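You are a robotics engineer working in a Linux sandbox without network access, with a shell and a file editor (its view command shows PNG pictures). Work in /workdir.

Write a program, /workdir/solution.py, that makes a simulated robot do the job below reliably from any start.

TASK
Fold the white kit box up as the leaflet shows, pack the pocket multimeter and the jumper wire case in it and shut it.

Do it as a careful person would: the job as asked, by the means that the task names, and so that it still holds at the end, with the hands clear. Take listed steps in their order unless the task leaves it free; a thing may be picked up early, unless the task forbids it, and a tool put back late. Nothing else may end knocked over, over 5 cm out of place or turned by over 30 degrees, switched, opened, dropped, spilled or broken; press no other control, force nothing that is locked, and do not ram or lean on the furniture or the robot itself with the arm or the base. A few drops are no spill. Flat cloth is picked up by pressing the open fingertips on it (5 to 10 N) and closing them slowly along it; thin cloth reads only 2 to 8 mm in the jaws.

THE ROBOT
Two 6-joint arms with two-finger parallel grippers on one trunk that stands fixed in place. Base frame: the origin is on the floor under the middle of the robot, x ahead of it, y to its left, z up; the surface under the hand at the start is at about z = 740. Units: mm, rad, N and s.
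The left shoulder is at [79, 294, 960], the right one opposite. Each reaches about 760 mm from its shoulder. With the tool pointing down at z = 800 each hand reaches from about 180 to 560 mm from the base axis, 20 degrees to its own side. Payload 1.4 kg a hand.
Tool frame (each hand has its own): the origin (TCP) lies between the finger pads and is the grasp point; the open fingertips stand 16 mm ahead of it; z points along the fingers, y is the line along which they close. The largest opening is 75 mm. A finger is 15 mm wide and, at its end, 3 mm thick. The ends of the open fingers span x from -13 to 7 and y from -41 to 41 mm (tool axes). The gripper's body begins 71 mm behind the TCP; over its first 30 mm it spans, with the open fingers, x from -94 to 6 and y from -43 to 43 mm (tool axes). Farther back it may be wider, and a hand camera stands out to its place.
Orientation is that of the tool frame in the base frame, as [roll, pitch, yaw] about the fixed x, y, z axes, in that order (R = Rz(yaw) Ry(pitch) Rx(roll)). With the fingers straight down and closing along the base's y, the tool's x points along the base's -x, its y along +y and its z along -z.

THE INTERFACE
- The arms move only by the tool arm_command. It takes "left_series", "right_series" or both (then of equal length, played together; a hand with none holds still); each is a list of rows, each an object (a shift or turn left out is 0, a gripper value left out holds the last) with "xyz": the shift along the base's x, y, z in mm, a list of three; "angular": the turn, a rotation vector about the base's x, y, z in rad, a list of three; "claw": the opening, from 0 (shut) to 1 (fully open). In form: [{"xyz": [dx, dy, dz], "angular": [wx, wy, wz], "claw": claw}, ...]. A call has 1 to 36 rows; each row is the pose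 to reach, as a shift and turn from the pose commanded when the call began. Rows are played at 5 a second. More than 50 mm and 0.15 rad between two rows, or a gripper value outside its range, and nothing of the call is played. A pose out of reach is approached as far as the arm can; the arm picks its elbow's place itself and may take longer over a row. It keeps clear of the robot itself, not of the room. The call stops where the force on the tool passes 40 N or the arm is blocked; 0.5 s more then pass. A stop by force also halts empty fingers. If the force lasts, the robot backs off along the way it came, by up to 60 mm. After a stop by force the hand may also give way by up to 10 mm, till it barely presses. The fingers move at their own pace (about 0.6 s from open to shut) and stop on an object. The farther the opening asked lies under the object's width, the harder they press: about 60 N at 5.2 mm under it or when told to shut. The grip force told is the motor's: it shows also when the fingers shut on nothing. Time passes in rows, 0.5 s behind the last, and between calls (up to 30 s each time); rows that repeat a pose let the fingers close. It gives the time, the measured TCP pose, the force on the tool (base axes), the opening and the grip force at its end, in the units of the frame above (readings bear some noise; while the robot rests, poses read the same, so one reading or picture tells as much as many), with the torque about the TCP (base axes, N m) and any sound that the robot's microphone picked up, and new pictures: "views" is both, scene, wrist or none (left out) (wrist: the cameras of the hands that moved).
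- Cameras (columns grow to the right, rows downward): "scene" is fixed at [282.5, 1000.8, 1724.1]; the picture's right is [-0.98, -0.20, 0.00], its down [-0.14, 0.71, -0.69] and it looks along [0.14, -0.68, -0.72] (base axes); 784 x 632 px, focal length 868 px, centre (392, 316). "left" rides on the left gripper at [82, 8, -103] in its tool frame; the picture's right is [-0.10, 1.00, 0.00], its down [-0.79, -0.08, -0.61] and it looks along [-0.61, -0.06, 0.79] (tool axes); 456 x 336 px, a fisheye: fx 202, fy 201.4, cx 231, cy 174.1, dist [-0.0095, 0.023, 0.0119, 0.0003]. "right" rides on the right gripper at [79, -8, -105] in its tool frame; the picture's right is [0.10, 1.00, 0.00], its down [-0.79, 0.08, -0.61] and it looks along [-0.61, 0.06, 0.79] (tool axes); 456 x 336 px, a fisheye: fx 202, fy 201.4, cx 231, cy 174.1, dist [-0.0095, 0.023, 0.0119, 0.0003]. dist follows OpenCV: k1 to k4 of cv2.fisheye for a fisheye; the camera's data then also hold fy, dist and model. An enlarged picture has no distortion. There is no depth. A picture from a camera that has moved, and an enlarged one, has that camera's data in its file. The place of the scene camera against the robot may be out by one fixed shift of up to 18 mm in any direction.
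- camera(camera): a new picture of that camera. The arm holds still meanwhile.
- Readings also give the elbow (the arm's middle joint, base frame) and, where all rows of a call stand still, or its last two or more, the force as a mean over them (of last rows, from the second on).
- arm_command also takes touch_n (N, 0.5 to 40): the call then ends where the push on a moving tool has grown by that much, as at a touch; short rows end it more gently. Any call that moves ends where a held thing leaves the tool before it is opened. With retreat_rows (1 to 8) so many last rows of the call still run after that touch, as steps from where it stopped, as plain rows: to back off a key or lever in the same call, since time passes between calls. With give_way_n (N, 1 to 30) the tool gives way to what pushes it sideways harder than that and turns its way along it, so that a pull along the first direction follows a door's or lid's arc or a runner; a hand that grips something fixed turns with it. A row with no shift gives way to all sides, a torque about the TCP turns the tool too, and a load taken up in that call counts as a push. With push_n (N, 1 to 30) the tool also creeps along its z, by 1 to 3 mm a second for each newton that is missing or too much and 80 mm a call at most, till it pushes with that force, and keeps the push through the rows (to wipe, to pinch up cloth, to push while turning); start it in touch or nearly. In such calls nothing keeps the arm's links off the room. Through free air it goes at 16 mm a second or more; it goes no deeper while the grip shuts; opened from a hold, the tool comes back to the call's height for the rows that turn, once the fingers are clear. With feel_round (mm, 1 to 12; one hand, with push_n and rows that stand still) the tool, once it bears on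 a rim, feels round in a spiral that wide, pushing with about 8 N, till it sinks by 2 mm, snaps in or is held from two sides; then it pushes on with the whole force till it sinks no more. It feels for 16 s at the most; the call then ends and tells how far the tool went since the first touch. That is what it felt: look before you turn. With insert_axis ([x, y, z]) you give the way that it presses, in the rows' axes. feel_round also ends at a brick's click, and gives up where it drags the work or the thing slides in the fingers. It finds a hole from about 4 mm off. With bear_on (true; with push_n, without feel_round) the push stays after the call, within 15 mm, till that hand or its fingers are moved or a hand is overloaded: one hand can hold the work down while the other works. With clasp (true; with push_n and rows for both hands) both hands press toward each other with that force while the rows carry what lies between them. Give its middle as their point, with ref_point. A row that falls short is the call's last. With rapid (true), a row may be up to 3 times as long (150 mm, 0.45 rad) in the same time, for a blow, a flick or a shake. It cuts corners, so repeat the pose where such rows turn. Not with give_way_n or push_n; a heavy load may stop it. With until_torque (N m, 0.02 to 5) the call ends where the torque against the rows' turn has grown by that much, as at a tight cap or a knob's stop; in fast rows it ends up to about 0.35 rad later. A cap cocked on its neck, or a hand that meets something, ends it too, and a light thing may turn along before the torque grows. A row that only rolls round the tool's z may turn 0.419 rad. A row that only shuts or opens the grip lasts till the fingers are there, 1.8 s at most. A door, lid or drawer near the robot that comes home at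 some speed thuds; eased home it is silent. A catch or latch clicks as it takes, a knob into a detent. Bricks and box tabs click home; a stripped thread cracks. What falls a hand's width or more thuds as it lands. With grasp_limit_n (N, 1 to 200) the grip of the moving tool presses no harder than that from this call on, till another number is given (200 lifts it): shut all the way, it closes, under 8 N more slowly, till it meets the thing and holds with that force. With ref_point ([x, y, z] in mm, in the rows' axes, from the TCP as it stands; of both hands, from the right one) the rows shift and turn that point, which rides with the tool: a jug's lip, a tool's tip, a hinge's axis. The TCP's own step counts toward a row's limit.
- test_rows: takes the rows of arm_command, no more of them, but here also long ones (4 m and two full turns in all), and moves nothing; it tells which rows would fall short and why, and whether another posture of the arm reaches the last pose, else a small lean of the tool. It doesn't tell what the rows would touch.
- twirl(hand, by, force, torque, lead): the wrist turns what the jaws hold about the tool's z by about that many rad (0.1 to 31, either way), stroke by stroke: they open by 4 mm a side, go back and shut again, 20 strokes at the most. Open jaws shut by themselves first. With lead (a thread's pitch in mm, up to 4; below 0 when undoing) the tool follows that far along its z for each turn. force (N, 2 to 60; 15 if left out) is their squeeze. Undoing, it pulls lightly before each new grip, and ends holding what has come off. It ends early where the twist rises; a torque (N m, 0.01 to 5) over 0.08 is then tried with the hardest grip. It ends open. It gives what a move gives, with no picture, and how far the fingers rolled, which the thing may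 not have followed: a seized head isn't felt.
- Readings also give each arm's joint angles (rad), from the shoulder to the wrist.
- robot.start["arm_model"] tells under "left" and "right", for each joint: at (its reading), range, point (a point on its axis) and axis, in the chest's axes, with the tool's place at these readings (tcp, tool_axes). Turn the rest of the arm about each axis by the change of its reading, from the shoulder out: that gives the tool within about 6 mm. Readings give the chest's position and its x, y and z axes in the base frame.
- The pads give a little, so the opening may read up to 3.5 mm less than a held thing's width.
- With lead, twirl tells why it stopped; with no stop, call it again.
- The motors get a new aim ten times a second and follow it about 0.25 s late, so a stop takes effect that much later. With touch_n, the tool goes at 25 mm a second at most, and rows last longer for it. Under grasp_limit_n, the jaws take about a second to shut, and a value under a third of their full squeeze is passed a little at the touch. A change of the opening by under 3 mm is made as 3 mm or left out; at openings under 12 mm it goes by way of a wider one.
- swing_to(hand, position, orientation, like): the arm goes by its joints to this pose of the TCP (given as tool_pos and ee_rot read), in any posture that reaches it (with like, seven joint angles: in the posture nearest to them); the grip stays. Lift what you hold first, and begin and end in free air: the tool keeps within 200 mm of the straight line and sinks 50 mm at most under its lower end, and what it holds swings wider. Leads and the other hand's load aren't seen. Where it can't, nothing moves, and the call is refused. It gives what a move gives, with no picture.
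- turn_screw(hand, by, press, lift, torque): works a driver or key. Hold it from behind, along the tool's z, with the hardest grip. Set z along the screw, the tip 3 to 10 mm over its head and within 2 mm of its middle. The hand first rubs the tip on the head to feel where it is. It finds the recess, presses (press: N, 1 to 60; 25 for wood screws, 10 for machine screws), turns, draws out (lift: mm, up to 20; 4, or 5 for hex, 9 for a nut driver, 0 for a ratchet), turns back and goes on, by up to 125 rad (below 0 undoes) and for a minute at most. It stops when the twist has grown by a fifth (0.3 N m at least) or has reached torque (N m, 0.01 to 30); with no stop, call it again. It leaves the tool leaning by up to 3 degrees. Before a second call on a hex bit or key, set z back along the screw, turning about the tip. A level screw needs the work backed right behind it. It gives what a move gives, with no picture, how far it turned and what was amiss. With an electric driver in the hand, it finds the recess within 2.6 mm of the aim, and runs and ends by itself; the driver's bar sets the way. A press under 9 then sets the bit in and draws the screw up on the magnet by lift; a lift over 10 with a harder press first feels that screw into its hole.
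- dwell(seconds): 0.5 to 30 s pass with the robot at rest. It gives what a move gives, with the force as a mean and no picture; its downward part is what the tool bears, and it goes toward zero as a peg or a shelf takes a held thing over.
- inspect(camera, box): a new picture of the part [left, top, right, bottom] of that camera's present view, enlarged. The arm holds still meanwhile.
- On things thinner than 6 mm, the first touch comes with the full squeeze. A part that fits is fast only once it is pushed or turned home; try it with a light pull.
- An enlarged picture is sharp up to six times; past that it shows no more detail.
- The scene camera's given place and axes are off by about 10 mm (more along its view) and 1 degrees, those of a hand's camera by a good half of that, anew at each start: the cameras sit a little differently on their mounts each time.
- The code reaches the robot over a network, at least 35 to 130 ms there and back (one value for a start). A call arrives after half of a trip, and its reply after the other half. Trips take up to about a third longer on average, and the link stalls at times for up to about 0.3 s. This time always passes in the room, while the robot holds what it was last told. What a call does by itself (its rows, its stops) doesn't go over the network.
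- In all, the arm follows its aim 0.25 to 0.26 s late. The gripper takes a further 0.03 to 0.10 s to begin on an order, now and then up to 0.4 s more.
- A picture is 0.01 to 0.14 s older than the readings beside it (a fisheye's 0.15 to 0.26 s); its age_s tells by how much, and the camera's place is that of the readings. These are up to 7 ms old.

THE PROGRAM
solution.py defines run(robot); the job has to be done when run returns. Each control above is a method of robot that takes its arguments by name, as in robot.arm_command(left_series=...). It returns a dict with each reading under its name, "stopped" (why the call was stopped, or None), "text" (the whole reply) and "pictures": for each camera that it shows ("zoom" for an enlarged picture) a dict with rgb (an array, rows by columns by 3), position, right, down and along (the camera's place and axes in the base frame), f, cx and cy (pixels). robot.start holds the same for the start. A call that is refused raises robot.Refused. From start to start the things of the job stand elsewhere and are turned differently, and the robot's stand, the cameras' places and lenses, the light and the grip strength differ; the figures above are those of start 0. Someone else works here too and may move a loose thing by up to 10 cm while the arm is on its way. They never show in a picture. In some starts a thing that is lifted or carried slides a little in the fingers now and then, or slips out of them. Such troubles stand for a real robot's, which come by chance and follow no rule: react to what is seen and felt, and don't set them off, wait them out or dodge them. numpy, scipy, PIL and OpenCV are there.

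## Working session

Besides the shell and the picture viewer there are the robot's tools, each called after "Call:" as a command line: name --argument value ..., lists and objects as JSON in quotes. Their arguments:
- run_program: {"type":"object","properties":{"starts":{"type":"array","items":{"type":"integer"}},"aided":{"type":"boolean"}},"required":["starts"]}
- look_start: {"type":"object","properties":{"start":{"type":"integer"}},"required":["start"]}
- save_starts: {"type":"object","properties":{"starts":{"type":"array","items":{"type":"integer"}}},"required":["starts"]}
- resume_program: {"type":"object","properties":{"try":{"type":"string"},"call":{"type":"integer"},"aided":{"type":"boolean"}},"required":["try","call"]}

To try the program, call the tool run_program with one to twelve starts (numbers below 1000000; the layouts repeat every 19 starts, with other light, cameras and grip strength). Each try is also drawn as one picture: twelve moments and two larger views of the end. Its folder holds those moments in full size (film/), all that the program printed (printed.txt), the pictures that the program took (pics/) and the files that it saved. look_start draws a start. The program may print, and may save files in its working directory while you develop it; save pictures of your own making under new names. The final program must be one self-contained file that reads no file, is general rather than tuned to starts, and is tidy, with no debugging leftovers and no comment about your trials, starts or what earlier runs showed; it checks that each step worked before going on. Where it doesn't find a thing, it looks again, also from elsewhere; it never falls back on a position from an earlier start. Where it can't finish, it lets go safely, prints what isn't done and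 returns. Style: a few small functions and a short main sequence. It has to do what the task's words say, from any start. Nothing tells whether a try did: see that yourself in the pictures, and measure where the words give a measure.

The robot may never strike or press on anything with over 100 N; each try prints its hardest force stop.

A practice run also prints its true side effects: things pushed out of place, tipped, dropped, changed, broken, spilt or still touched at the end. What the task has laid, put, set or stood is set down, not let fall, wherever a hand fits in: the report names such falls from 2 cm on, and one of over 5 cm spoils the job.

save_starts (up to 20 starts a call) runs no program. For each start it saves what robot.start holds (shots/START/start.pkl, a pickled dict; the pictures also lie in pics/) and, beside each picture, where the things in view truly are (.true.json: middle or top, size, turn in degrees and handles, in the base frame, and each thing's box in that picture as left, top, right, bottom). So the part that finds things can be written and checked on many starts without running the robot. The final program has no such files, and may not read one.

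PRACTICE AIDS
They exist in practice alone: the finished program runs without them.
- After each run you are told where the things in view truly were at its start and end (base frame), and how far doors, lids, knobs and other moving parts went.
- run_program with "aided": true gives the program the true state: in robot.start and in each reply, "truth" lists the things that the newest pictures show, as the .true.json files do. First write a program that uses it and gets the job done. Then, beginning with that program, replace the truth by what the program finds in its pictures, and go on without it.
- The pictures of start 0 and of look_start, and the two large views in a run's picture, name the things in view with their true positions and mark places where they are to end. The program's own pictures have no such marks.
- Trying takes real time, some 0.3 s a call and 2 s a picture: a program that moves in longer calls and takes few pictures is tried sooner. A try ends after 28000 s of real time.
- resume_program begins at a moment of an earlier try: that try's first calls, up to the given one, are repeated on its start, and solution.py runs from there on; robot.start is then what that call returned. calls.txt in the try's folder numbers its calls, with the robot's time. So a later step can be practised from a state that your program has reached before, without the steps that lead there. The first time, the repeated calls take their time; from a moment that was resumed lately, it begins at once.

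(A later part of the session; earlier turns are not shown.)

```bash
cd /workdir; cat src/e_packing.py src/f_job.py; cat dev/aid.py; cat solution.py
```

```text
# ---------------------------------------------------------------- packing and shutting

SLOTS = {'pocket multimeter': (42, 4, CARD), 'jumper wire case': (-42, 4, CARD)}
ITEM_SOLE = np.array([(x, y, 0) for x in (-28, 0, 28) for y in np.linspace(-58, 58, 7)])


def gap(blocks, points):
    return min([block.gaps(np.pad(points, ((0, 0), (0, 1)))).min() for block in blocks], default=np.inf)


def taking(frame, flip, tilt, along, cant=0):
    """The step in which the open jaws stand astride a thing's width, tilted along its length and canted across it."""
    axes = (frame @ turn(X, tilt) @ turn(Y, cant) @ turn(Z, 90 * flip) @ turn(Y, 180))[:3, :3]
    return Step(pose(axes, apply(frame, (0, along, 4 + abs(tilt) / 8 + abs(cant) / 2)) - axes @ TIP), WIDEST)


def low_way(rig, name, take, put):
    """Steps that carry an item no higher than it must go to clear what lies on its way."""
    blocks = rig.box.blocks() + [block for block in rig.things.values() if block.name != name]
    sole = apply(inverse(take.pose) @ rig.things[name].frame, ITEM_SOLE * (1.3, 1.1, 1))
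    way = [chain('right', q)[0] for q in np.linspace(joints_for('right', take.pose), joints_for('right', put.pose), 16)]
    way = [shift(0, 0, take.pose[2, 3] - T[2, 3]) @ T for T in way]
    rises = [next((rise for rise in (18, 40) if gap(blocks, apply(T, sole) + rise * Z) > 11), 70) for T in way]
    return [Step(T, 0).lifted(max(rises[max(k - 1, 0):k + 2])) for k, T in enumerate(way)]


def bear(rig, name, steps, pace):
    """Lead the held item through the steps, but stop as soon as it is lost."""
    arm = rig.arms['right']
    for _ in range(3):
        steps = rig.play('right', steps, pace=pace)
        if arm.width < ITEM_SIZES[name][0] - 8:
            rig.things[name] = item_at(name, on_table(*arm.pose[:2, 3], heading(rig.things[name].frame)))
            raise Failed(f'the {name} slipped out')
        if not steps:
            return
    raise Failed(f'the {name} is held up')


def slid(rig, item, face):
    """How a held item has moved in the jaws since they showed this face. Both are given in the tool's frame."""
    picture = Picture(rig, 'right')
    picture.frame = rig.arms['right'].mount
    frames = [item.frame @ shift(0, 0, rise) @ turn(X, pitch) for rise in range(-16, 9, 2) for pitch in range(-30, 31, 3)]
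    found = recognise(item, face, picture, frames, 30) or item
    debug(' slid', (inverse(item.frame) @ found.frame)[:3, 3], np.degrees(rotvec((inverse(item.frame) @ found.frame)[:3, :3])))
    return found.frame @ inverse(item.frame)


def pick_up(rig, name, take):
    """Grip an item. Returns it in the tool's frame, with the face that it shows to the camera there."""
    arm, item = rig.arms['right'], rig.things[name]
    rig.move('right', [take.back(70), take.back(30)], pace=20, squeeze=FIRM)
    rig.settle('right', 1.5)
    rig.move('right', [take], pace=8)
    if abs(rig.grip('right', 0, 30) - ITEM_SIZES[name][0]) > 5:
        raise Failed(f'the jaws missed the {name}')
    peek(rig, 'taken', 'right')
    arm.trim *= 0
    picture, held = Picture(rig, 'right'), item._replace(frame=inverse(take.pose) @ item.frame)
    picture.frame = arm.mount
    return held, face_of(held, picture)


def set_down(rig, name, put):
    loose = put._replace(width=ITEM_SIZES[name][0] + 10)
    bear(rig, name, [put.lifted(12)], 15)
    rig.settle('right', 1.5)
    bear(rig, name, [put.lifted(-2)._replace(force=-2 * Z)], 4)
    peek(rig, 'down', 'right')
    rig.grip('right', loose.width)
    rig.move('right', [loose.back(70)], pace=20)


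def transfer(rig, name, goals):
    """Pick an item up and set it down at one of the goals, which are pairs of cost and frame."""
    def taking_room(way):
        take = taking(rig.things[name].frame, *way)
        return rig.alone('right', [take, take.back(70)], but=[name])

    def putting_room(put):
        return rig.alone('right', [put.lifted(70), put._replace(width=ITEM_SIZES[name][0] + 10)], but=[name])

    ways = [(abs(tilt) / 4 + along / 4 + abs(cant), (flip, tilt, along * -np.sign(tilt), cant))
            for flip in (1, -1) for tilt in (0, 15, -15, 30, -30, 45, -45, 55, -55) for along in (0, 25, 38)[:3 if tilt else 1]
            for cant in (0, 6, -6, 12, -12)]
    rooms = {way: taking_room(way) for _, way in ways}
    options = [(cost + extra, (goal, way)) for cost, way in ways if rooms[way] > -2 for extra, goal in goals]
    goal, way = best_of('carry the ' + name, options, lambda c: min(rooms[c[1]], putting_room(taking(c[0], *c[1][:3]))))
    rig.worker = 'right'
    rig.park('left')
    rig.travel('right', taking(rig.things[name].frame, *way).back(70))
    rig.astray.add(name)
    picture = Picture(rig, 'right')
    if not spot(rig, name, picture) or taking_room(way) < -2:
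        raise Failed(f'the {name} is not where it was')
    rig.faces[name] = face_of(rig.things[name], picture)
    take, put = taking(rig.things[name].frame, *way), taking(goal, *way[:3])._replace(width=0)
    held, face = pick_up(rig, name, take)
    bear(rig, name, low_way(rig, name, take, put), 25)
    peek(rig, 'carried', 'right')
    level = put._replace(pose=put.pose @ inverse(slid(rig, held, face)))
    set_down(rig, name, level if putting_room(level) > 0 else put.moved(level.pose[:3, 3] - put.pose[:3, 3]))
    rig.things[name] = item_at(name, goal)
    seek(rig, name)


def set_aside(rig, name, boxes):
    """Put an item where the right hand reaches it well, clear of the box in each of these places."""
    blocks = sum((box.blocks() for box in boxes), [block for block in rig.things.values() if block.name != name])
    spots = sorted(itertools.product(range(280, 541, 20), range(-400, -179, 20), range(0, 180, 45)),
                   key=lambda spot: np.hypot(spot[0] - 380, spot[1] + 260))
    free = (spot for spot in spots for sole in [apply(on_table(*spot), ITEM_SOLE)]
            if on_top(rig.table, sole).min() > 12 and gap(blocks, sole + 2 * Z) > 32)
    transfer(rig, name, [(k / 4, on_table(x, y, yaw + turned))
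                         for k, (x, y, yaw) in enumerate(itertools.islice(free, 12)) for turned in (0, 180)])


def pack(rig, name):
    try:
        transfer(rig, name, [(0, rig.box.frame @ shift(*SLOTS[name]) @ turn(Z, yaw)) for yaw in (0, 180)])
    except NoRoom:
        set_aside(rig, name, [rig.box])


def pushing(box, axes, wall, lid, radius):
    """The step in which a finger's back bears on the lid from behind."""
    frame = box.folded({'back wall': wall, 'lid': lid}).frames['lid']
    if wall + lid >= 90:
        return touching(axes, apply(frame, (0, 128.7 + radius, 0)), frame[:3, 2])
    corner = apply(frame, (0, 283, 0))
    return touching(axes, corner - (153 - radius) * Z + 3 * box.frame[:3, 1], -box.frame[:3, 1])


def horn_at(box, tilt, roll, x, depth=8):
    """The step in which the shut fingers lie over the front wall's inner edge, as a ramp for the flap."""
    axes = pointing(heading(box.frame) - 90, tilt, roll)
    under = np.array([-1.5, -np.sign(axes[2, 1]) * (3.2 + depth * 0.22), 16 - depth])
    return Step(pose(axes, apply(box.frame, (x, -73.9, 51.5)) - axes @ under), 0)


def shut_lid(rig, name):
    """The left hand swings the lid over and presses it down, while the right one guides its flap in."""
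    def horning(choice):
        horn, outward = horn_at(rig.box, *choice), -6 * rig.box.frame[:3, 1]
        return [horn.moved(30 * Z - outward), horn.moved(-outward)], [horn._replace(force=-2 * Z), horn.back(40)]

    def closing(choice):
        box, (roll, lean) = rig.box, choice
        wall, lid = box.angles['back wall'], box.angles[name]

        def at(wall, lid):
            share = np.clip((wall + lid - 100) / 50, 0, 1)
            return pushing(box, pointing(heading(box.frame) + 90, lean * share, roll), wall, lid, 125 - 20 * share)

        first = at(wall, lid).moved(22 * box.frame[:3, 1])
        up = [at(angle, lid) for angle in np.linspace(wall, 90, 5)]
        return [first.lifted(50), first], up + [at(90, angle) for angle in np.linspace(lid, 68, 8)], [at(90, 78), at(90, 90)]

    def room(choice):
        horn, (coming, over, down) = horning(choice[0])[1], closing(choice[1])
        return min(rig.clearance('left', (coming + over)[::2] + down, moving=['back wall'], mate=rig.arms['right'].bulk(horn)),
                   rig.alone('right', horn))

    options = [(tilt - 30 + abs(x) / 8 + (lean - 25) / 3, ((tilt, flip, x), (roll, lean))) for tilt, flip, x, roll, lean
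               in itertools.product((30, 35), (90, -90), (0, -25, 25), (90, -90), (25, 35))]
    choice = best_of('shut the lid', options, room)
    coming, (horn, withdrawn) = approach(rig, 'right', horning, choice[0])
    rig.move('right', coming, pace=8, squeeze=FIRM)
    rig.settle('right')
    rig.move('right', [horn], pace=3)
    peek(rig, 'horn', 'right')
    coming, over, (almost, shut) = approach(rig, 'left', closing, choice[1])
    ahead = -rig.box.frame[:3, 1]
    rig.move('left', coming, pace=15, squeeze=FIRM)
    rig.move('left', over, pace=12)
    peek(rig, 'over', 'left')
    for force in (2, 5, 8, 12):
        rig.move('left', [almost._replace(force=force * (ahead / 4 - Z))], pace=8, rest=2)
    peek(rig, 'pressed', 'left')
    rig.move('left', [shut._replace(force=8 * (ahead / 3 - Z))], pace=8)
    rig.move('right', [withdrawn], pace=5)
    peek(rig, 'out', 'left')
    rig.park('right')
    rig.move('left', [shut._replace(force=12 * (ahead / 3 - Z))], pace=8)
    rig.wait(6)
    rig.move('left', [shut], pace=10)
    rig.move('left', [shut.lifted(12)], pace=4)
    rig.move('left', [shut.lifted(90)], pace=10)
    rig.belief.expect({'back wall': 88, name: 93}, 3)


# ---------------------------------------------------------------- the job

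BEST_PLACE = np.array([382, 55, -2])  # where both arms reach all round the box
TRIES = 5


def station(rig):
    """The best place for the box that has the table under it and keeps clear of the leaflet, and how much better it is."""
    box = Box(pose(), rig.box.angles)
    rim = edge_points(box, slice(None, None, 8))
    borne = [(x, y, 0) for x in (-85, 85) for y in (-70, 70)] + [
        apply(box.crease(name), (edge.depth + 18, 0, edge.alongs[1])) for name, edge in EDGES.items() if box.angles[name] < 15]

    def cost(place):
        frame = on_table(*place)
        lacks = -on_top(rig.table, apply(frame, borne)).min(), 22 - gap([rig.things['leaflet']], apply(frame, rim))
        return np.linalg.norm((place - BEST_PLACE) * (1, 0.7, 3)) + 4 * np.maximum(lacks, 0).sum()

    best = min(BEST_PLACE + np.mgrid[-40:61:5, -30:31:15, -14:11:2].reshape(3, -1).T, key=cost)
    return on_table(*best), cost(rig.belief.mean[PLACE_PART]) - cost(best)


def route(rig, goal):
    """The box at places along a way to the goal that keeps clear of the leaflet."""
    start, shares = rig.box.frame, np.linspace(0, 1, 9)
    routes = [(bow / 5 + abs(power - 1), [
        Box(pose(blend(start, goal, s ** power)[:3, :3], blend(start, goal, s)[:3, 3] - bow * np.sin(np.pi * s) * X),
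            rig.box.angles) for s in shares]) for bow in (0, 25, 50) for power in (1, 0.5, 2)]
    return max(routes, key=lambda r: min(gap([rig.things['leaflet']], edge_points(box)) - r[0] for box in r[1][1:]))[1]


def carry(rig, walls, way):
    """Take the box by a standing wall and slide it along the way."""
    def steps(choice):
        wall, grasp = choice
        held = [grasp.astride(box.crease(wall), box.angles[wall], 27, 0) for box in [rig.box] + way[1:]]
        opened, loose = (step._replace(width=30) for step in (held[0], held[-1]))
        return [opened.back(50), opened], held[1:], [loose, loose.back(50)]

    def room(choice):
        coming, _, leaving = steps(choice)
        return min(rig.alone(choice[1].hand, part, box=box, moving=[choice[0]])
                   for part, box in ((coming, way[0]), (leaving, way[-1])))

    options = [(cost, (wall, grasp)) for wall in walls for cost, grasp in grasps(HANDS, (-35, 0, 35), (0, 15, 25, 35))]
    choice = best_of('move the box', options, room)
    hand = choice[1].hand
    rig.park(other(hand))
    coming, held, leaving = approach(rig, hand, steps, choice)
    rig.move(hand, coming, pace=15)
    grip_card(rig, hand)
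    rig.move(hand, held, pace=15, rest=1)
    release(rig, hand, leaving)
    rig.belief.reset(PLACE_PART, (*way[-1].frame[:2, 3], heading(way[-1].frame)), (5, 5, 2))
    overview(rig)


def bring_near(rig):
    """Once a wall stands to take it by, slide the box to where it is best worked on. Items in its way go aside."""
    walls = [name for name in ('right side', 'left side') if rig.box.angles[name] > 70]
    goal, gain = station(rig)
    if walls and gain > 16:
        way = route(rig, goal)
        for name in ITEM_SIZES:
            sole = apply(rig.things[name].frame, ITEM_SOLE) + 2 * Z
            if not packed(rig, name) and min(gap(box.blocks(), sole) - margin for box, margin in zip(way[1:], [8] * 7 + [25])) < 0:
                set_aside(rig, name, way)
                debug_done(rig, 'aside ' + name)
        carry(rig, walls, way)
        debug_done(rig, 'carried')


def packed(rig, name):
    """Whether an item lies in its half of the box, clear of where the lid's flap and wings come down."""
    sole = apply(inverse(rig.box.frame) @ rig.things[name].frame, ITEM_SOLE)
    return (np.abs(sole - SLOTS[name])[:, :2] < (44, 72)).all()


def withdraw(rig):
    """Lower a held item, open the jaws and take both hands off the work."""
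    for hand, arm in rig.arms.items():
        if arm.step.width == 0 and arm.width > 40:
            rig.play(hand, [Step(arm.pose, 0).lifted(TABLE + 22 - arm.pose[2, 3])], pace=8, rest=2)
        if arm.pose[2, 3] < TABLE + 90:
            loose = Step(arm.pose, min(max(arm.width + 14, arm.step.width), WIDEST))
            rig.play(hand, [loose], rest=2)
            rig.play(hand, [loose.back(35), loose.back(35).lifted(40)], pace=15)


def achieve(rig, name, done, action, *arguments):
    """Do a step, and look at what has come of it, until it is done. done is told how often it has been repeated."""
    for attempt in range(TRIES):
        if done(max(attempt - 1, 0)):
            return
        try:
            bring_near(rig)
            action(rig, name, *arguments)
        except Failed as trouble:
            print(f'Trying again, as {trouble}.')
            withdraw(rig)
        picture = overview(rig, [name] if name in PANELS else [])
        for item in ITEM_SIZES:
            if item in rig.astray or gone(rig, item, picture):
                seek(rig, item)
        debug_done(rig, action.__name__ + ' ' + name)
    if not done(TRIES - 1):
        raise Failed(f'the {name} is not in its place')


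def fold(rig, name, least, action, *arguments):
    """Fold a crease to some angle at least. One that will not go that far may stay a little short of it."""
    achieve(rig, name, lambda repeats: rig.box.angles[name] > least - 2 * repeats, action, *arguments)


def stand_up(rig, name, least, action, *arguments):
    fold(rig, name, 19, nip)
    fold(rig, name, least, action, *arguments)


def fold_up(rig):
    sides = ['right side', 'left side']
    for name in sides if rig.box.frame[0, 3] < 400 else sides[::-1]:
        stand_up(rig, name, 83, bend, 153, 20)
    for name in ('right front ear', 'left front ear'):
        fold(rig, name, 83, fold_ear)
    achieve(rig, 'wall top', lambda repeats: front_edge_height(rig.box) > 13 - repeats, nip)
    fold(rig, 'front wall', 35, raise_front)
    achieve(rig, 'front wall', lambda _: rig.clicks and rig.box.angles['front wall'] > 80, lock_front)
    for name in ('left back ear', 'right back ear'):
        fold(rig, name, 83, fold_ear)
    for name in ('right lid wing', 'left lid wing'):
        stand_up(rig, name, 87, bend, 165, 8)
    stand_up(rig, 'lid flap', 68, bend_flap)
    fold(rig, 'back wall', 15, raise_lid)


def job(rig):
    if rig.table is None:
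        survey(rig)
        debug_done(rig, 'survey')
    fold_up(rig)
    for name in SLOTS:
        achieve(rig, name, lambda _: packed(rig, name), pack)
    achieve(rig, 'lid', lambda _: rig.box.angles['back wall'] + rig.box.angles['lid'] > 176, shut_lid)
    for hand in HANDS:
        rig.park(hand)
# development harness: builds the namespace from src/*.py and compares with the truth where it is given
import glob,pickle,os,json,time,sys
for f in sorted(glob.glob('/workdir/src/*.py')): exec(compile(open(f).read(),f,'exec'))
np.set_printoptions(suppress=True,precision=1,linewidth=200)
RIG=[None]; QUIET=[' ']; PEEK=[True]; FITS=[]
def fmt(a):
    if isinstance(a,(float,np.floating)): return round(float(a),1)
    if isinstance(a,tuple): return tuple(fmt(x) for x in a)
    if isinstance(a,dict): return {k:fmt(v) for k,v in a.items()}
    return a
def debug(*a):
    line=' '.join(str(fmt(x)) for x in a)
    if line[0] not in QUIET and not BATCH[0]: print(line,flush=True)
    if LOGFILE[0]: open(LOGFILE[0],'a').write(line+'\n')
LOGFILE=[None]; BATCH=[False]
_print=print
def print(*a,**k):
    if LOGFILE[0] and not k: open(LOGFILE[0],'a').write('PRINT '+' '.join(map(str,a))+'\n')
    _print(*a,**k)
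def describe(o):
    if isinstance(o,np.ndarray) and o.shape==(4,4): return f'@{o[0,3]:.0f},{o[1,3]:.0f},{heading(o):.0f}'
    if isinstance(o,Step): return f"z{np.round(o.pose[:3,2],2).tolist()} x{np.round(o.pose[:3,0],2).tolist()}".replace(' ','')
    if isinstance(o,tuple): return ' '.join(str(describe(x)) for x in o)
    return fmt(o)
TRUTH={}; HIDE=[]
def true_box(reply):
    new={t['name'].replace('white kit box','').strip() or 'base':t for t in reply.get('truth') or []}
    TRUTH.update(new)
    if 'base' not in TRUTH: return None
    ang={k:t['now'] for k,t in TRUTH.items() if 'now' in t}
    b=TRUTH['base']; x0=np.r_[b['centre'][:2],b['yaw']]
    flat=Box(pose(),ang)
    loc=[];tgt=[]
    for k,t in new.items():
        if 'pivot' in t:
            a=flat.crease(k); loc.append((a[:3,3],a[:3,2])); tgt.append(t['pivot'])
    def res(x):
        B=on_table(*x); out=[x[:2]-x0[:2],[(x[2]-x0[2])*.7]]
        for (p,a),t in zip(loc,tgt): out.append(np.cross(apply(B,p)-t,B[:3,:3]@a))
        return np.concatenate(out)
    return Box(on_table(*least_squares(res,x0).x),ang)
SHORT=lambda k:''.join(w[0] for w in k.split())+('' if k!='lid flap' else 'p')
LONG={SHORT(k):k for k in PANELS}
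def place_of(box): return f"{box.frame[0,3]:.0f},{box.frame[1,3]:.0f},{heading(box.frame):.1f}"
def show(box): return place_of(box)+' '+' '.join(f'{SHORT(k)}={v:.0f}' for k,v in box.angles.items() if abs(v)>1)
def off(rig,box):
    "truth where it differs from the belief"
    if box is None: return ''
    d=inverse(rig.box.frame)@box.frame
    return f"| d{d[0,3]:.0f},{d[1,3]:.0f},{heading(d):.1f} "+(f"z{TRUTH['base']['centre'][2]} " if TRUTH['base']['centre'][2]>742 else '')+' '.join(f'{SHORT(k)}={v:.0f}' for k,v in box.angles.items() if abs(v-rig.box.angles[k])>2.5)
def debug_reply(rig,reply):
    rig.reply=reply
    for l in reply['text'].split('\n'):
        if not re.match('left|right|chest|time|stop',l): debug('TEXT',l[:150])
RES=[]
def debug_fit(picture,pixels,fitting,surprise,res):
    RES.append((fitting.mean(),np.median(np.abs(res)),surprise))
    FITS.append(f'{fitting.sum()}/{len(fitting)}s{surprise:.0f}')
    if LOGFILE[0] and hasattr(picture,'number'):
        im=cv2.resize(picture.rgb,None,fx=2,fy=2).astype('u1')[...,::-1].copy()
        for p,f in zip(pixels,fitting): cv2.circle(im,tuple(np.int32((2*p+.5)*8)),10,(255,0,0) if f else (0,0,255),-1,cv2.LINE_AA,3)
        cv2.imwrite(f'fit{picture.number:03d}.jpg',im)
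def fits():
    s=' '.join(FITS); FITS.clear(); return s
def debug_look(rig,picture): debug(' look',picture.number,fits(),show(rig.box),off(rig,rig.seen))
_init=Picture.__init__
def _picture(self,rig,hand):
    robot=rig.robot
    class Spy:
        def camera(s,**k):
            r=robot.camera(**k); rig.seen=true_box(r); return r
        def dwell(s,**k): return robot.dwell(**k)
    rig.robot=Spy()
    try: _init(self,rig,hand)
    finally: rig.robot=robot
    rig.shots=self.number=getattr(rig,'shots',0)+1
    if LOGFILE[0]: pickle.dump(({**vars(self),'rgb':self.rgb.astype('f2')},dump(rig),rig.seen and (rig.seen.frame,rig.seen.angles)),open(f'shot{self.number:03d}.pkl','wb'))
Picture.__init__=_picture
def peek(rig,tag,hand):
    box=true_box(rig.robot.camera(camera=hand)) if PEEK[0] and TRUTH and tag[0]!=' ' else None
    a=rig.arms[hand]; B=inverse(rig.box.frame); e=B[:3,:3]@(a.pose[:3,3]-a.step.pose[:3,3]); de=np.degrees(B[:3,:3]@rotvec(a.pose[:3,:3]@a.step.pose[:3,:3].T))
    s=f"{hand[0]} {apply(B@a.pose,(5,a.width/2,16))}{apply(B@a.pose,(5,-a.width/2,16))} e{e}{de} w{a.width} F{np.round(rig.reply[hand+'_contact_force']).astype(int)} t{np.round(np.degrees(a.trim)).astype(int) if a.trim.any() else ''}"
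    debug(f" [{rig.reply['time_s']}]",tag,' '.join(s.split()),off(rig,box))
def key(r): return '/workdir/dev/states/'+'_'.join(f'{v:.1f}' for v in [r['time_s'],*r['left_tool_pos'],*r['right_tool_pos'],*r['left_ee_rot'][:0]])+'.pkl'
def nums(f): return np.array(os.path.basename(f)[:-4].split('_'),float)
def dump(rig):
    D={k:v for k,v in vars(rig).items() if k not in('robot','arms','belief','things','seen','reply')}
    return D,{h:{**vars(a),'step':tuple(a.step)} for h,a in rig.arms.items()},(rig.belief.mean,rig.belief.spread),{k:tuple(b) for k,b in rig.things.items()},TRUTH
def restore(rig,S):
    vars(rig).update(S[0]); rig.belief.update(*S[2]); rig.things={k:Block(*b) for k,b in S[3].items()}; TRUTH.update(S[4])
    for h,a in S[1].items(): vars(rig.arms[h]).update(a); rig.arms[h].step=Step(*a['step'])
def debug_done(rig,what):
    "a checkpoint"
    debug(f"[{rig.reply['time_s']}] #{getattr(rig,'shots',0)}",what,fits(),'>',*[f'{SHORT(k)}={v:.0f}' for k,v in rig.box.angles.items() if abs(v-LAST.get(k,0))>2.5],place_of(rig.box),off(rig,getattr(rig,'seen',None)))
    LAST.update(rig.box.angles)
    if LOGFILE[0]: pickle.dump(dump(rig),open(key(rig.reply),'wb'))
    if LOGFILE[0] and STOP and STOP[0] in what:
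        STOP[1]-=1
        if STOP[1]<=0: raise Enough
class Enough(Exception): pass
STOP=[]
def go(robot,stop=None,count=1,f=None,batch=False):
    BATCH[0]=batch
    if stop: STOP[:]=[stop,count]
    try: (f or job)(begin(robot))
    except Enough: pass
    except Failed as e: print('FAILED',e)
LAST={}
def begin(robot):
    rig=Rig(robot); RIG[0]=rig; rig.reply=robot.start; LOGFILE[0]='log.txt'
    if robot.start['time_s']>0:
        near=[f for f in sorted(glob.glob('/workdir/dev/states/*.pkl'),key=os.path.getmtime) if (np.abs(nums(f)-nums(key(robot.start)))<[1.5]+[.6]*6).all()]
        restore(rig,pickle.load(open(near[-1],'rb'))); LAST.update(rig.box.angles)
    return rig
def debug_travel(rig,hand,way,room):
    if room<4: rig.clearance(hand,way,working=False); debug('travel',hand,room,rig.tightest)
def debug_plan(what,choice,room_of):
    if choice is not None:
        r=room_of(choice); debug('plan' if r<3 else ' plan',what,describe(choice),r,RIG[0].tightest)

def debug_stop(rig,hand,reply,part):
    arm=rig.arms[hand]; row=re.search(r'row (\d+)',reply['stopped'] or reply['text']); k=min(int(row[1]),len(part))-1 if row else 0
    q=joints_for(hand,part[k][0]); m=joints_for(hand,arm.reading)
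    debug('STOP',reply['time_s'],(reply['stopped'] or '')[11:75],[l[-32:] for l in reply['text'].split('\n') if 'reach' in l],f'{k+1}/{len(part)}','q',np.round(np.degrees(q)).astype(int),'dq',np.round(np.degrees(q-m)).astype(int),'gap',round(np.linalg.norm(part[k][0][:3,3]-arm.reading[:3,3])),'F',np.round(reply[hand+'_contact_force']).astype(int))
exec(open('/workdir/dev/aid.py').read())
def test(rig):
    survey(rig); debug_done(rig,'survey')
    V=[dict(lifts=(0.8,1,1),squeeze=10,force=20,more=0),dict(lifts=(1,1),squeeze=8,force=18,more=6),dict(lifts=(1,1),squeeze=12,force=22,more=0)]
    for k,name in enumerate(('left side','right side','right lid wing','wall top','lid flap')):
        NIP.update(V[(k+int(rig.robot.start['left_tool_pos'][0]))%3]); debug('NIP',name,list(NIP.values()))
        try: nip(rig,name)
        except Failed as e: debug('FAIL',e); withdraw(rig)
        overview(rig,[name]); debug_done(rig,'nip '+name)
def run(robot):
    go(robot,f=test,batch=True)
```

```bash
cd /workdir; cat src/c_vision.py
```

```text
# ---------------------------------------------------------------- seeing

class Picture:
    """What a hand's fisheye camera shows. Its frame is where the camera is taken to be."""

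    def __init__(self, rig, hand):
        rig.wait(0.5)
        data = rig.robot.camera(camera=hand)['pictures'][hand]
        self.hand, self.readings = hand, {h: (arm.reading, arm.width) for h, arm in rig.arms.items()}
        self.rgb = cv2.GaussianBlur(data['rgb'].astype('f4'), (0, 0), 0.6)
        _, self.table_level, blue = np.median(np.vstack([self.rgb[greenness(*self.rgb.T).T > 0.9], (62, 90, 83)]), 0)
        self.rgb[..., 2] *= 0.92 * self.table_level / blue
        self.focal, self.centre = np.array([data['f'], data['fy']]), np.array([data['cx'], data['cy']]) - 0.5
        self.distortion = np.r_[data['dist'][::-1], 1]
        axes = Rotation.from_matrix(np.array([data['right'], data['down'], data['along']]).T).as_matrix()
        self.frame = pose(axes, data['position'])
        self.mount = inverse(rig.arms[hand].reading) @ self.frame
        self.errors = None  # of its arm in this posture, once they are known

    def place(self, rig, errors=None):
        """Work out where the camera was, and what of the arms stood in its view."""
        balls, errors = [], self.errors if errors is None else errors
        for hand, (reading, width) in self.readings.items():
            T = true_pose(hand, reading, errors if hand == self.hand and errors is not None else rig.belief.errors(hand))
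            balls.append(arm_balls(hand, joints_for(hand, T), width))
            if hand == self.hand:
                self.frame = T @ rig.arms[hand].mount
                balls[-1] = balls[-1][:GRIPPER_BALLS - 4]
        self.eye, self.balls = self.frame[:3, 3], np.vstack(balls) + (0, 0, 0, 3)
        return self

    def pixels(self, points, frame=None):
        local = apply(inverse(self.frame if frame is None else frame), points)
        radius = np.hypot(local[..., :1], local[..., 1:2]) + 1e-9
        angle = np.minimum(np.arctan2(radius, local[..., 2:]), 1.5)
        return self.centre + self.focal * local[..., :2] / radius * angle * np.polyval(self.distortion, angle ** 2)

    def within(self, pixels):
        return (np.abs(pixels - (228, 168)) < (226, 166)).all(-1) & (np.linalg.norm(pixels - self.centre, axis=-1) < 222)

    def shows(self, points):
        far, centres = np.linalg.norm(points - self.eye, axis=-1, keepdims=True), self.balls[:, :3] - self.eye
        depth = (points - self.eye) / far @ centres.T
        hidden = ((centres ** 2).sum(1) - depth ** 2 < self.balls[:, 3] ** 2) & (depth > 0) & (depth < far)
        return self.within(self.pixels(points)) & ~hidden.any(-1)

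    def colours(self, pixels):
        """Red, green and blue at these pixels."""
        return np.moveaxis(cv2.remap(self.rgb, pixels.astype('f4'), None, cv2.INTER_LINEAR), -1, 0) * self.within(pixels)

    def whiteness(self, red, green, blue):
        return (1 - greenness(red, green, blue)) * (red > 0.6 * self.table_level)


def greenness(red, green, blue):
    """1 on the table, 0 on anything grey, white or blue."""
    return np.clip(((green - red) / (green + red + 1) - 0.03) / 0.08, 0, 1) * (blue < 1.15 * green)


FINGER_MARKS = np.array([(4.5, -39.4, 13.9), (6.5, -61.0, -63.0), (4.5, 39.4, 13.9), (2.8, 62.5, -69.6)])  # left hand


def mounting(pictures):
    """How a camera sits on its hand, from where the open fingers' tips and outer corners show.

    The fingers are what stays dark in all the pictures."""
    first = pictures[0]
    light = np.max([p.rgb[..., 1] + 3 * np.maximum(p.rgb[..., 1] - p.rgb[..., 0], 0) for p in pictures], 0)
    light = cv2.resize(light, None, fx=4, fy=4)
    finger, around = np.percentile(light[560:1200, 320:1520], (15, 75))
    parts = cv2.connectedComponents(np.uint8(light < 0.6 * finger + 0.4 * around))[1]
    dark = (np.argwhere(parts[:1160] == parts[-1, 920])[:, ::-1] - 1.5) / 4
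    marks = FINGER_MARKS if first.hand == 'left' else FINGER_MARKS[[2, 3, 0, 1]] * (1, -1, 1)
    seen = []
    for side, way in ((-1, (0, -1)), (-1, (-1, 0)), (1, (0, -1)), (1, (1, 0))):
        half = dark[side * (dark[:, 0] - first.centre[0]) > 0]
        seen.append(half[half @ way > (half @ way).max() - 1.5].mean(0))

    def mount(x):
        return first.mount @ pose(rotation(0.008 * x[:3]), 7 * x[3:])

    fit = least_squares(lambda x: np.r_[(first.pixels(marks, mount(x)) - seen).ravel() / 0.4, x], np.zeros(6))
    debug(' mount', first.hand, fit.cost, fit.x)
    return mount(fit.x) if fit.cost < 25 else None


def drawn_blank():
    """The flat blank at two cells a mm: each cell holds the number of its panel, from 1, or 0."""
    sheet = np.zeros((1100, 700), np.uint8)
    for number, panel in enumerate(PANELS.values(), 1):
        cv2.fillPoly(sheet, [np.int32((panel.outline + SHEET_CORNER) * 32)], number, shift=4)
    return sheet


def blank_edges(spacing=5):
    """Points along the panels' outlines, on both faces: the panel's number, the point, the way along and the way out."""
    edges = []
    for number, panel in enumerate(PANELS.values()):
        sense = np.sign(cv2.contourArea(np.float32(panel.outline), True))
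        for a, b in zip(np.array(panel.outline), np.roll(panel.outline, -1, 0)):
            length, along = np.linalg.norm(b - a), np.r_[unit(b - a), 0]
            for distance in np.arange((length / 2 - 2) % spacing + 2, length - 2, spacing):
                edges += [(number, np.r_[a, z] + distance * along, along, sense * cross(along, Z)) for z in (0, CARD)]
    return map(np.array, zip(*edges))


SHEET_CORNER = np.array([175, 210])
SHEET = drawn_blank()
EDGE_PANELS, EDGE_POINTS, EDGE_WAYS, EDGE_NORMALS = blank_edges()


def covered(box, eye, points):
    """Whether the box lies on the lines of sight from the eye through these points."""
    hit = np.zeros(points.shape[:-1], bool)
    for number, frame in enumerate(box.frames.values(), 1):
        start, ways = apply(inverse(frame), eye), (points - eye) @ frame[:3, :3]
        for height in (0, CARD / 2, CARD):
            far = (height - start[2]) / (ways[..., 2] + 1e-9)
            cells = 2 * (start[:2] + far[..., None] * ways[..., :2] + SHEET_CORNER) + 0.5
            cells = np.clip(cells, 0, (699, 1099)).astype(int)
            hit |= (SHEET[cells[..., 1], cells[..., 0]] == number) & (far > 0)
    return hit


def edge_points(box, edges=slice(None), beside=0):
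    frames = np.array(list(box.frames.values()))[EDGE_PANELS[edges]]
    return np.einsum('nij,nj->ni', frames[:, :3, :3], (EDGE_POINTS + beside)[edges]) + frames[:, :3, 3]


def bare(rig, eye, points, but=None):
    """Whether the lines of sight through these points go on to the table, past the things on it."""
    if rig.table is None:
        return np.ones(points.shape[:-1], bool)
    ground = eye + (points - eye) * (eye[2] - TABLE) / np.maximum(eye[2] - points[..., 2:], 1)
    hidden = [block.grown(6).covers(eye, points) for name, block in rig.things.items() if name != but]
    return (on_top(rig.table, ground) > 6) & ~np.any(hidden, 0)


def outline(rig, box, picture):
    """The edge points where the box stands out against the table, with their pixels and the outward normals there."""
    points, eye = edge_points(box), picture.eye
    faces = (EDGE_POINTS - CARD / 2) * Z
    ways, *sides = (edge_points(box, beside=v) - points for v in (EDGE_WAYS, EDGE_NORMALS, faces))
    outward = np.cross(points - eye, ways)
    square = np.linalg.norm(outward, axis=1) > 0.3 * np.linalg.norm(points - eye, axis=1)
    signs = [np.sign((side * outward).sum(1)) for side in sides]
    outward *= (signs[0] / np.linalg.norm(outward, axis=1))[:, None]
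    edges = np.flatnonzero(square & (signs[0] == signs[1]))
    around = points[edges] + np.array([0.7, 2.5, 4])[:, None, None] * outward[edges]
    edges = edges[~covered(box, eye, around).any(0) & picture.shows(around[1]) & bare(rig, eye, around[1])]
    pixels = picture.pixels(points[edges])
    normals = (picture.pixels((points + ways)[edges]) - pixels) @ [[0, -1], [1, 0]]
    normals *= np.sign(((picture.pixels((points + outward)[edges]) - pixels) * normals).sum(1, keepdims=True))
    return edges, pixels, normals / np.linalg.norm(normals, axis=1, keepdims=True)


def card_edges(picture, pixels, normals, reach):
    """How far out along each normal the card gives way to the table, in pixels, and whether it does within reach.

    The card's cut edge is dark, so the change is looked for in hue rather than in brightness."""
    places = np.arange(-reach.max() - 9, reach.max() + 4, 0.5)
    red, green, blue = picture.colours(pixels[:, None] + places[:, None] * normals[:, None])
    white, table = np.float32(picture.whiteness(red, green, blue)), np.float32(greenness(red, green, blue))
    hue = green - red * np.median(np.r_[green[white > 0.9] / red[white > 0.9], 1])
    white, table = cv2.blur(white, (16, 1)), cv2.blur(table, (4, 1))
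    likely = (np.roll(white, 8, 1) > 0.3) & (np.roll(table, 3, 1) < 0.5) & (np.roll(table, -4, 1) > 0.7)
    likely &= np.abs(places) <= reach[:, None]
    rise = np.roll(hue, -2, 1) - np.roll(hue, 2, 1)
    rows, best = np.arange(len(rise)), np.argmax(rise * likely / (1 + (places / reach[:, None]) ** 2), 1)
    before, peak, after = (np.roll(rise, -k, 1)[rows, best] for k in (-1, 0, 1))
    fine = np.clip((before - after) / np.minimum(before - 2 * peak + after, -1e-6) / 4, -0.5, 0.5)
    return places[best] + fine, likely[rows, best] & (peak > 4)


def fit_outline(rig, picture, least=0.5):
    """Correct the belief by the box's outline in a picture. Returns whether at least this share of it was found."""
    belief, hand = rig.belief, picture.hand
    prior = np.r_[belief.mean, np.zeros(6)]
    spread = block_diag(belief.spread, np.diag(JOINT_SLACK ** 2))
    nudges = np.diag(np.sqrt(np.diag(spread)) / 1000)

    def scene(x):
        errors = x[ARM_PART[hand]] + np.r_[x[-6:], np.zeros(5)]
        return believed_box(x), true_pose(hand, picture.readings[hand][0], errors) @ rig.arms[hand].mount, errors

    x = prior
    for doubt in (3, 3, 2, 1, 0.5, 0.2, 0, 0):
        box, _, errors = scene(x)
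        edges, pixels, normals = outline(rig, box, picture.place(rig, errors))
        if len(edges) < 20:
            return False
        slopes = np.array([((picture.pixels(edge_points(box, edges), frame) - pixels) * normals).sum(1) / nudge.sum()
                           for nudge in nudges for box, frame, _ in [scene(x + nudge)]]).T
        reach = np.clip(doubt * np.sqrt((slopes @ spread * slopes).sum(1)), 2.5, 36)
        offsets, found = card_edges(picture, pixels, normals, reach)
        change = np.zeros(len(x))
        for scale in (2, 1, 0.5, 0.25, 0.2):
            weighted = slopes.T * found / (1 + ((offsets - slopes @ change) / (scale * reach)) ** 2)
            certainty = np.linalg.inv(spread) + weighted @ slopes
            change = np.linalg.solve(certainty, weighted @ offsets + np.linalg.solve(spread, prior - x))
        x = x + change
    fitting = found & (np.abs(offsets - slopes @ change) < 1)
    surprise = np.sqrt((x - prior) @ np.linalg.solve(spread, x - prior))
    debug_fit(picture, pixels, fitting, surprise, offsets - slopes @ change)
    if fitting.mean() < least or surprise > 8:
        return False
    belief.update(x[:-6], np.linalg.inv(certainty)[:-6, :-6])
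    picture.errors = scene(x)[2]
    return True


CELL = 3
TABLE_CELLS = np.dstack([*np.mgrid[60:800:CELL, -560:720:CELL], np.full((247, 427), TABLE)])


def table_view(picture):
    """The colours at the table's cells; black where the picture does not show them."""
    shown = cv2.resize(np.uint8(picture.shows(TABLE_CELLS[::4, ::4])), TABLE_CELLS.shape[1::-1]) > 0
    return picture.colours(picture.pixels(TABLE_CELLS)) * shown


def search(pictures, evidence, covers, guess, yaws, size, rim=4):
    """Where on the table a thing's outline matches the evidence best, as x, y and yaw, and how well, up to 1.

    The evidence is 1 for the thing and -1 for the table; covers(frame, eye, points) tells what the thing hides."""
    reach = np.arange(-(size // CELL), size // CELL + 1) * CELL
    points = np.dstack([*np.meshgrid(reach + guess[0], reach + guess[1], indexing='ij'), np.full(2 * reach.shape, TABLE)])
    ring, best = np.ones((2 * rim + 1,) * 2, np.uint8), (-1, None)
    evidence = [cv2.medianBlur(signs, 5) for signs in evidence]
    for yaw in yaws:
        masks = [np.float32(covers(on_table(*guess[:2], yaw), picture.eye, points)) for picture in pictures]
        match = 1
        for border in (cv2.erode, cv2.dilate):
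            patterns = [mask - border(mask, ring) for mask in masks]
            score, seen = (sum(cv2.filter2D(kind(a), -1, kind(b), borderType=cv2.BORDER_CONSTANT)
                               for a, b in zip(evidence, patterns)) for kind in (np.positive, np.abs))
            match = match * np.maximum(score / (seen + np.abs(patterns).sum((1, 2)).max() / 2), 0)
        cell = np.unravel_index(match.argmax(), match.shape)
        best = max(best, (match[cell] ** 0.5, (*TABLE_CELLS[cell][:2], yaw)))
    return best[1], best[0]


def table_outline(pictures):
    """The corners of as much of the table top as has been seen."""
    green = np.uint8(sum(greenness(*table_view(picture)) > 0.9 for picture in pictures) > 0)
    parts, sizes = cv2.connectedComponentsWithStats(cv2.morphologyEx(green, cv2.MORPH_OPEN, np.ones((4, 4))))[1:3]
    return cv2.convexHull(np.float32(TABLE_CELLS[(parts > 0) & (sizes[parts, cv2.CC_STAT_AREA] > 400), :2]))[:, 0]


def on_top(corners, points):
    """How far the points lie within the table's edges."""
    sides = np.roll(corners, -1, 0) - corners
    inward = sides[:, ::-1] * (-1, 1) / np.linalg.norm(sides, axis=1, keepdims=True)
    return (points[..., :2] @ inward.T - (corners * inward).sum(1)).min(-1)


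def white_things(rig, picture, but=None):
    """1 at the table's cells that something white hides, -1 at those that show."""
    colours = table_view(picture.place(rig))
    return np.float32(picture.whiteness(*colours) - greenness(*colours)) * bare(rig, picture.eye, TABLE_CELLS, but)


def find_box(rig, picture, turns):
    """Search a picture for the box, as far as it is believed to be folded, and fit its outline."""
    evidence, angles, before = [white_things(rig, picture)], rig.box.angles, (rig.belief.mean, rig.belief.spread)
    place = rig.belief.mean[PLACE_PART]
    for yaws, rim in ((turns, 7), (np.arange(-3, 4, 2), 4)):
        place, match = search([picture], evidence, lambda frame, eye, points: covered(Box(frame, angles), eye, points),
                              place, place[2] + yaws, 340, rim)
    debug(' box', np.array(place), str(round(match, 2)))
    rig.belief.reset(PLACE_PART, place, (12, 12, 4))
    if match > 0.15 and fit_outline(rig, picture):
        return True
    rig.belief.update(*before)
    return False


def gauge(rig, picture, name):
    """The angle at which a panel hides just what it does of the table. Where several do, the expected one."""
    evidence, expected = white_things(rig, picture), rig.box.angles[name]
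    near = (evidence != 0) & (np.linalg.norm(TABLE_CELLS - rig.box.crease(name)[:3, 3], axis=-1) < 260)
    return max([expected, *range(-18, 121, 6)], key=lambda angle: evidence[near] @ covered(
        rig.box.folded({name: angle}), picture.eye, TABLE_CELLS[near]) - 20 * (angle != expected) - abs(angle - expected) / 5)


def leaflet_at(frame, thickness=150):
    return Block('leaflet', frame @ turn(Y, 27), (0, -210, 0), (thickness, 210, 297))


def find_leaflet(rig, pictures):
    evidence = [white_things(rig, p) * ~covered(rig.box, p.eye, TABLE_CELLS) for p in pictures]
    place = 620, 150, 0
    for turns in (range(-40, 41, 5), range(-6, 7, 2), range(-2, 3)):
        place, match = search(pictures, evidence, lambda frame, eye, points: leaflet_at(frame, 3).covers(eye, points),
                              place, place[2] + np.array(turns), 300)
    debug(' leaflet', np.array(place), round(match, 2))
    if match > 0.3:
        rig.things['leaflet'] = leaflet_at(on_table(*place))
    return match > 0.3


ITEM_SIZES = {'jumper wire case': (50, 115, 18), 'pocket multimeter': (54, 108, 16)}


def item_at(name, frame):
    width, length, height = ITEM_SIZES[name]
    return Block(name, frame, (-width / 2, -length / 2, 0), (width / 2, length / 2, height))


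def find_item(rig, name, pictures):
    """Search the table for an item by its outline. The case is the one with blue on it."""
    evidence, is_case = [], name == 'jumper wire case'
    for picture in pictures:
        red, green, blue = table_view(picture.place(rig))
        bluish = cv2.blur(np.float32((blue > 1.15 * green) & (blue > 1.35 * red)), (35 if is_case else 21,) * 2) > 0.01
        shown = (green > 0) & bare(rig, picture.eye, TABLE_CELLS, name) & ~covered(rig.box, picture.eye, TABLE_CELLS)
        evidence.append(np.float32(1 - 2 * greenness(red, green, blue)) * shown * (bluish == is_case))
    last = rig.things[name].frame if name in rig.things else on_table(450, -200, 0)
    place = *last[:2, 3], heading(last)
    for turns in (range(-90, 90, 10), range(-8, 9, 2), range(-2, 3)):
        place, match = search(pictures, evidence, lambda frame, eye, points: item_at(name, frame).covers(eye, points),
                              place, place[2] + np.array(turns), 110, rim=3)
    debug(' item', name, np.array(place), round(match, 2))
    if match > 0.47:
        rig.things[name] = item_at(name, on_table(*place))
    return match > 0.47


FACE_CELL = 1.5


def plan_view(picture, frame, size):
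    """The pattern that a picture shows in a frame's plane, so far to each side of its origin."""
    x, y = (np.arange(-(half // FACE_CELL), half // FACE_CELL + 1) * FACE_CELL for half in size)
    points = apply(frame, np.dstack(np.meshgrid(x, y, 0, indexing='ij')))
    shades = np.log(np.dstack(picture.colours(picture.pixels(points))) + 20).astype('f4')
    shades += 3 * (shades - shades.mean(-1, keepdims=True))
    return shades - cv2.GaussianBlur(shades, (0, 0), 5)


def face_of(item, picture):
    return plan_view(picture, item.frame @ shift(0, 0, item.high[2]), np.subtract(item.high[:2], 2))


def recognise(item, face, picture, frames, reach):
    """The item in the one of the frames, shifted by up to reach, in which its top looks most like the face; or None."""
    best, found = 0.62, None
    for frame in frames:
        view = plan_view(picture, frame @ shift(0, 0, item.high[2]), np.add(item.high[:2], reach - 2))
        scores = cv2.matchTemplate(view, face, cv2.TM_CCOEFF_NORMED)
        if scores.max() > best:
            offset = (np.unravel_index(scores.argmax(), scores.shape) - np.array(scores.shape) // 2) * FACE_CELL
            best, found = scores.max(), item._replace(frame=frame @ shift(*offset, 0))
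    debug(' recognise', item.name, round(100 * best), found and describe(found.frame))
    return found


def spot(rig, name, picture):
    """Find an item in a picture: in the box by its face, or on the table by its outline."""
    frames = [rig.box.frame @ shift(0, 0, CARD) @ turn(Z, yaw) for yaw in range(0, 360, 4)]
    found = name in rig.faces and recognise(rig.things[name], rig.faces[name], picture.place(rig), frames, 90)
    if found:
        rig.things[name] = found
    return bool(found) or find_item(rig, name, [picture])


def gone(rig, name, picture):
    """Whether a picture shows the table where an item should be."""
    item = rig.things[name]
    points = apply(item.frame, np.mgrid[-0.7:0.7:5j, -0.85:0.85:9j, 1:2].reshape(3, -1).T * item.high)
    return (greenness(*picture.colours(picture.pixels(points)[None])) * picture.shows(points)).mean() > 0.3


SURVEY_VIEWS = (  # the hand, its place and its pointing
    ('left', (330, 330, 960), (0, 0, 0)), ('left', (370, 100, 970), (180, 20, 180)), ('left', (330, -20, 950), (0, 0, 0)),
    ('left', (330, 120, 900), (0, 0, -90)), ('left', (330, 200, 880), (0, 0, 70)),
    ('right', (330, 50, 880), (0, 0, -30)), ('right', (330, 0, 900), (0, 0, 90)), ('right', (330, -50, 950), (0, 0, 0)),
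    ('right', (420, -220, 980), (180, 25, 180)), ('right', (330, -300, 960), (0, 0, 0)))


def survey(rig):
    """Learn how the cameras and the arms stand, and where the blank, the table, the leaflet and the items are."""
    for offset in ((0, 0, 0), (-30, 45, 20), (-30, -45, 20)):
        pictures = []
        rig.belief.reset(PLACE_PART, (380, 100, 0), 100)
        for hand, place, way in SURVEY_VIEWS:
            rig.park(other(hand))
            rig.travel(hand, Step(pose(pointing(*way), np.add(place, offset)), WIDEST))
            pictures.append(Picture(rig, hand))
        for hand, arm in rig.arms.items():
            arm.mount = mounting([picture for picture in pictures if picture.hand == hand])
        if any(arm.mount is None for arm in rig.arms.values()):
            continue
        if not any(find_box(rig, picture, np.arange(-48, 49, 6)) for picture in pictures):
            continue
        for picture in pictures:
            fit_outline(rig, picture)
        rig.table = table_outline([picture.place(rig) for picture in pictures[:3] + pictures[-3:]])
        if find_leaflet(rig, pictures[:3]) and all([find_item(rig, name, pictures[-3:]) for name in ITEM_SIZES]):
            return
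    raise Failed('not all the things could be found')


def vantage(rig, hand, target, distance):
    """Bring a hand's camera to where it sees the target past the fingers, and take a picture."""
    options = []
    for azimuth, tilt, share in itertools.product((90, 125, 160, 55), (0, 15, 30), (1, 0.8)):
        axes = pointing(heading(rig.box.frame) + SIDE[hand] * azimuth, tilt, 180)
        sight = np.array([80, 0, -104]) + distance * share * np.array([-0.21, 0, 0.98])
        options.append((abs(azimuth - 90) / 10 + tilt / 5 + 20 * (1 - share), Step(pose(axes, target - axes @ sight), WIDEST)))
    room = rig.alone if rig.idle(other(hand)) else rig.clearance
    rig.travel(hand, best_of('look', options, lambda step: room(hand, [step], working=False)))
    return Picture(rig, hand)


def overview(rig, names=()):
    """Look at the box from above, find it anew and read the angles of the named creases. Returns the picture."""
    middle = 0.7 * np.mean([np.mean(PANELS[name].outline, 0)[1] for name in names] or [60])
    for hand in (rig.worker, other(rig.worker)):
        try:
            picture = vantage(rig, hand, apply(rig.box.frame, (0, middle, 0)), 330)
        except NoRoom:
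            continue
        rig.belief.loosen()
        if fit_outline(rig, picture, 0.75) or find_box(rig, picture, np.arange(-30, 31, 6)):
            rig.belief.expect({name: gauge(rig, picture, name) for name in names}, 5)
            if fit_outline(rig, picture):
                return picture
        rig.park(hand)
    raise Failed('the box is not to be seen')


def look(rig, hand):
    """Correct the belief, and this hand's aim, by a picture from where the hand stands."""
    picture = Picture(rig, hand)
    rig.belief.loosen()
    if not fit_outline(rig, picture):
        raise Failed('the box is not where it was')
    rig.arms[hand].errors = picture.errors
    debug_look(rig, picture)
    for name in ITEM_SIZES:
        if gone(rig, name, picture):
            rig.astray.add(name)
            raise Failed(f'the {name} is not where it was')


def seek(rig, name):
    """Look for an item where it was last, and then in the box and over the rest of the table."""
    last = rig.things[name].frame[:3, 3]
    places = ((420, -250), (540, -200), (300, -300), (400, -100))
    for target in (last, rig.box.frame[:3, 3], *((x, y, TABLE) for x, y in places)):
        with contextlib.suppress(NoRoom):
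            if spot(rig, name, vantage(rig, 'right', target, 300)):
                return rig.astray.discard(name)
    raise Failed(f'the {name} is not to be seen')
```

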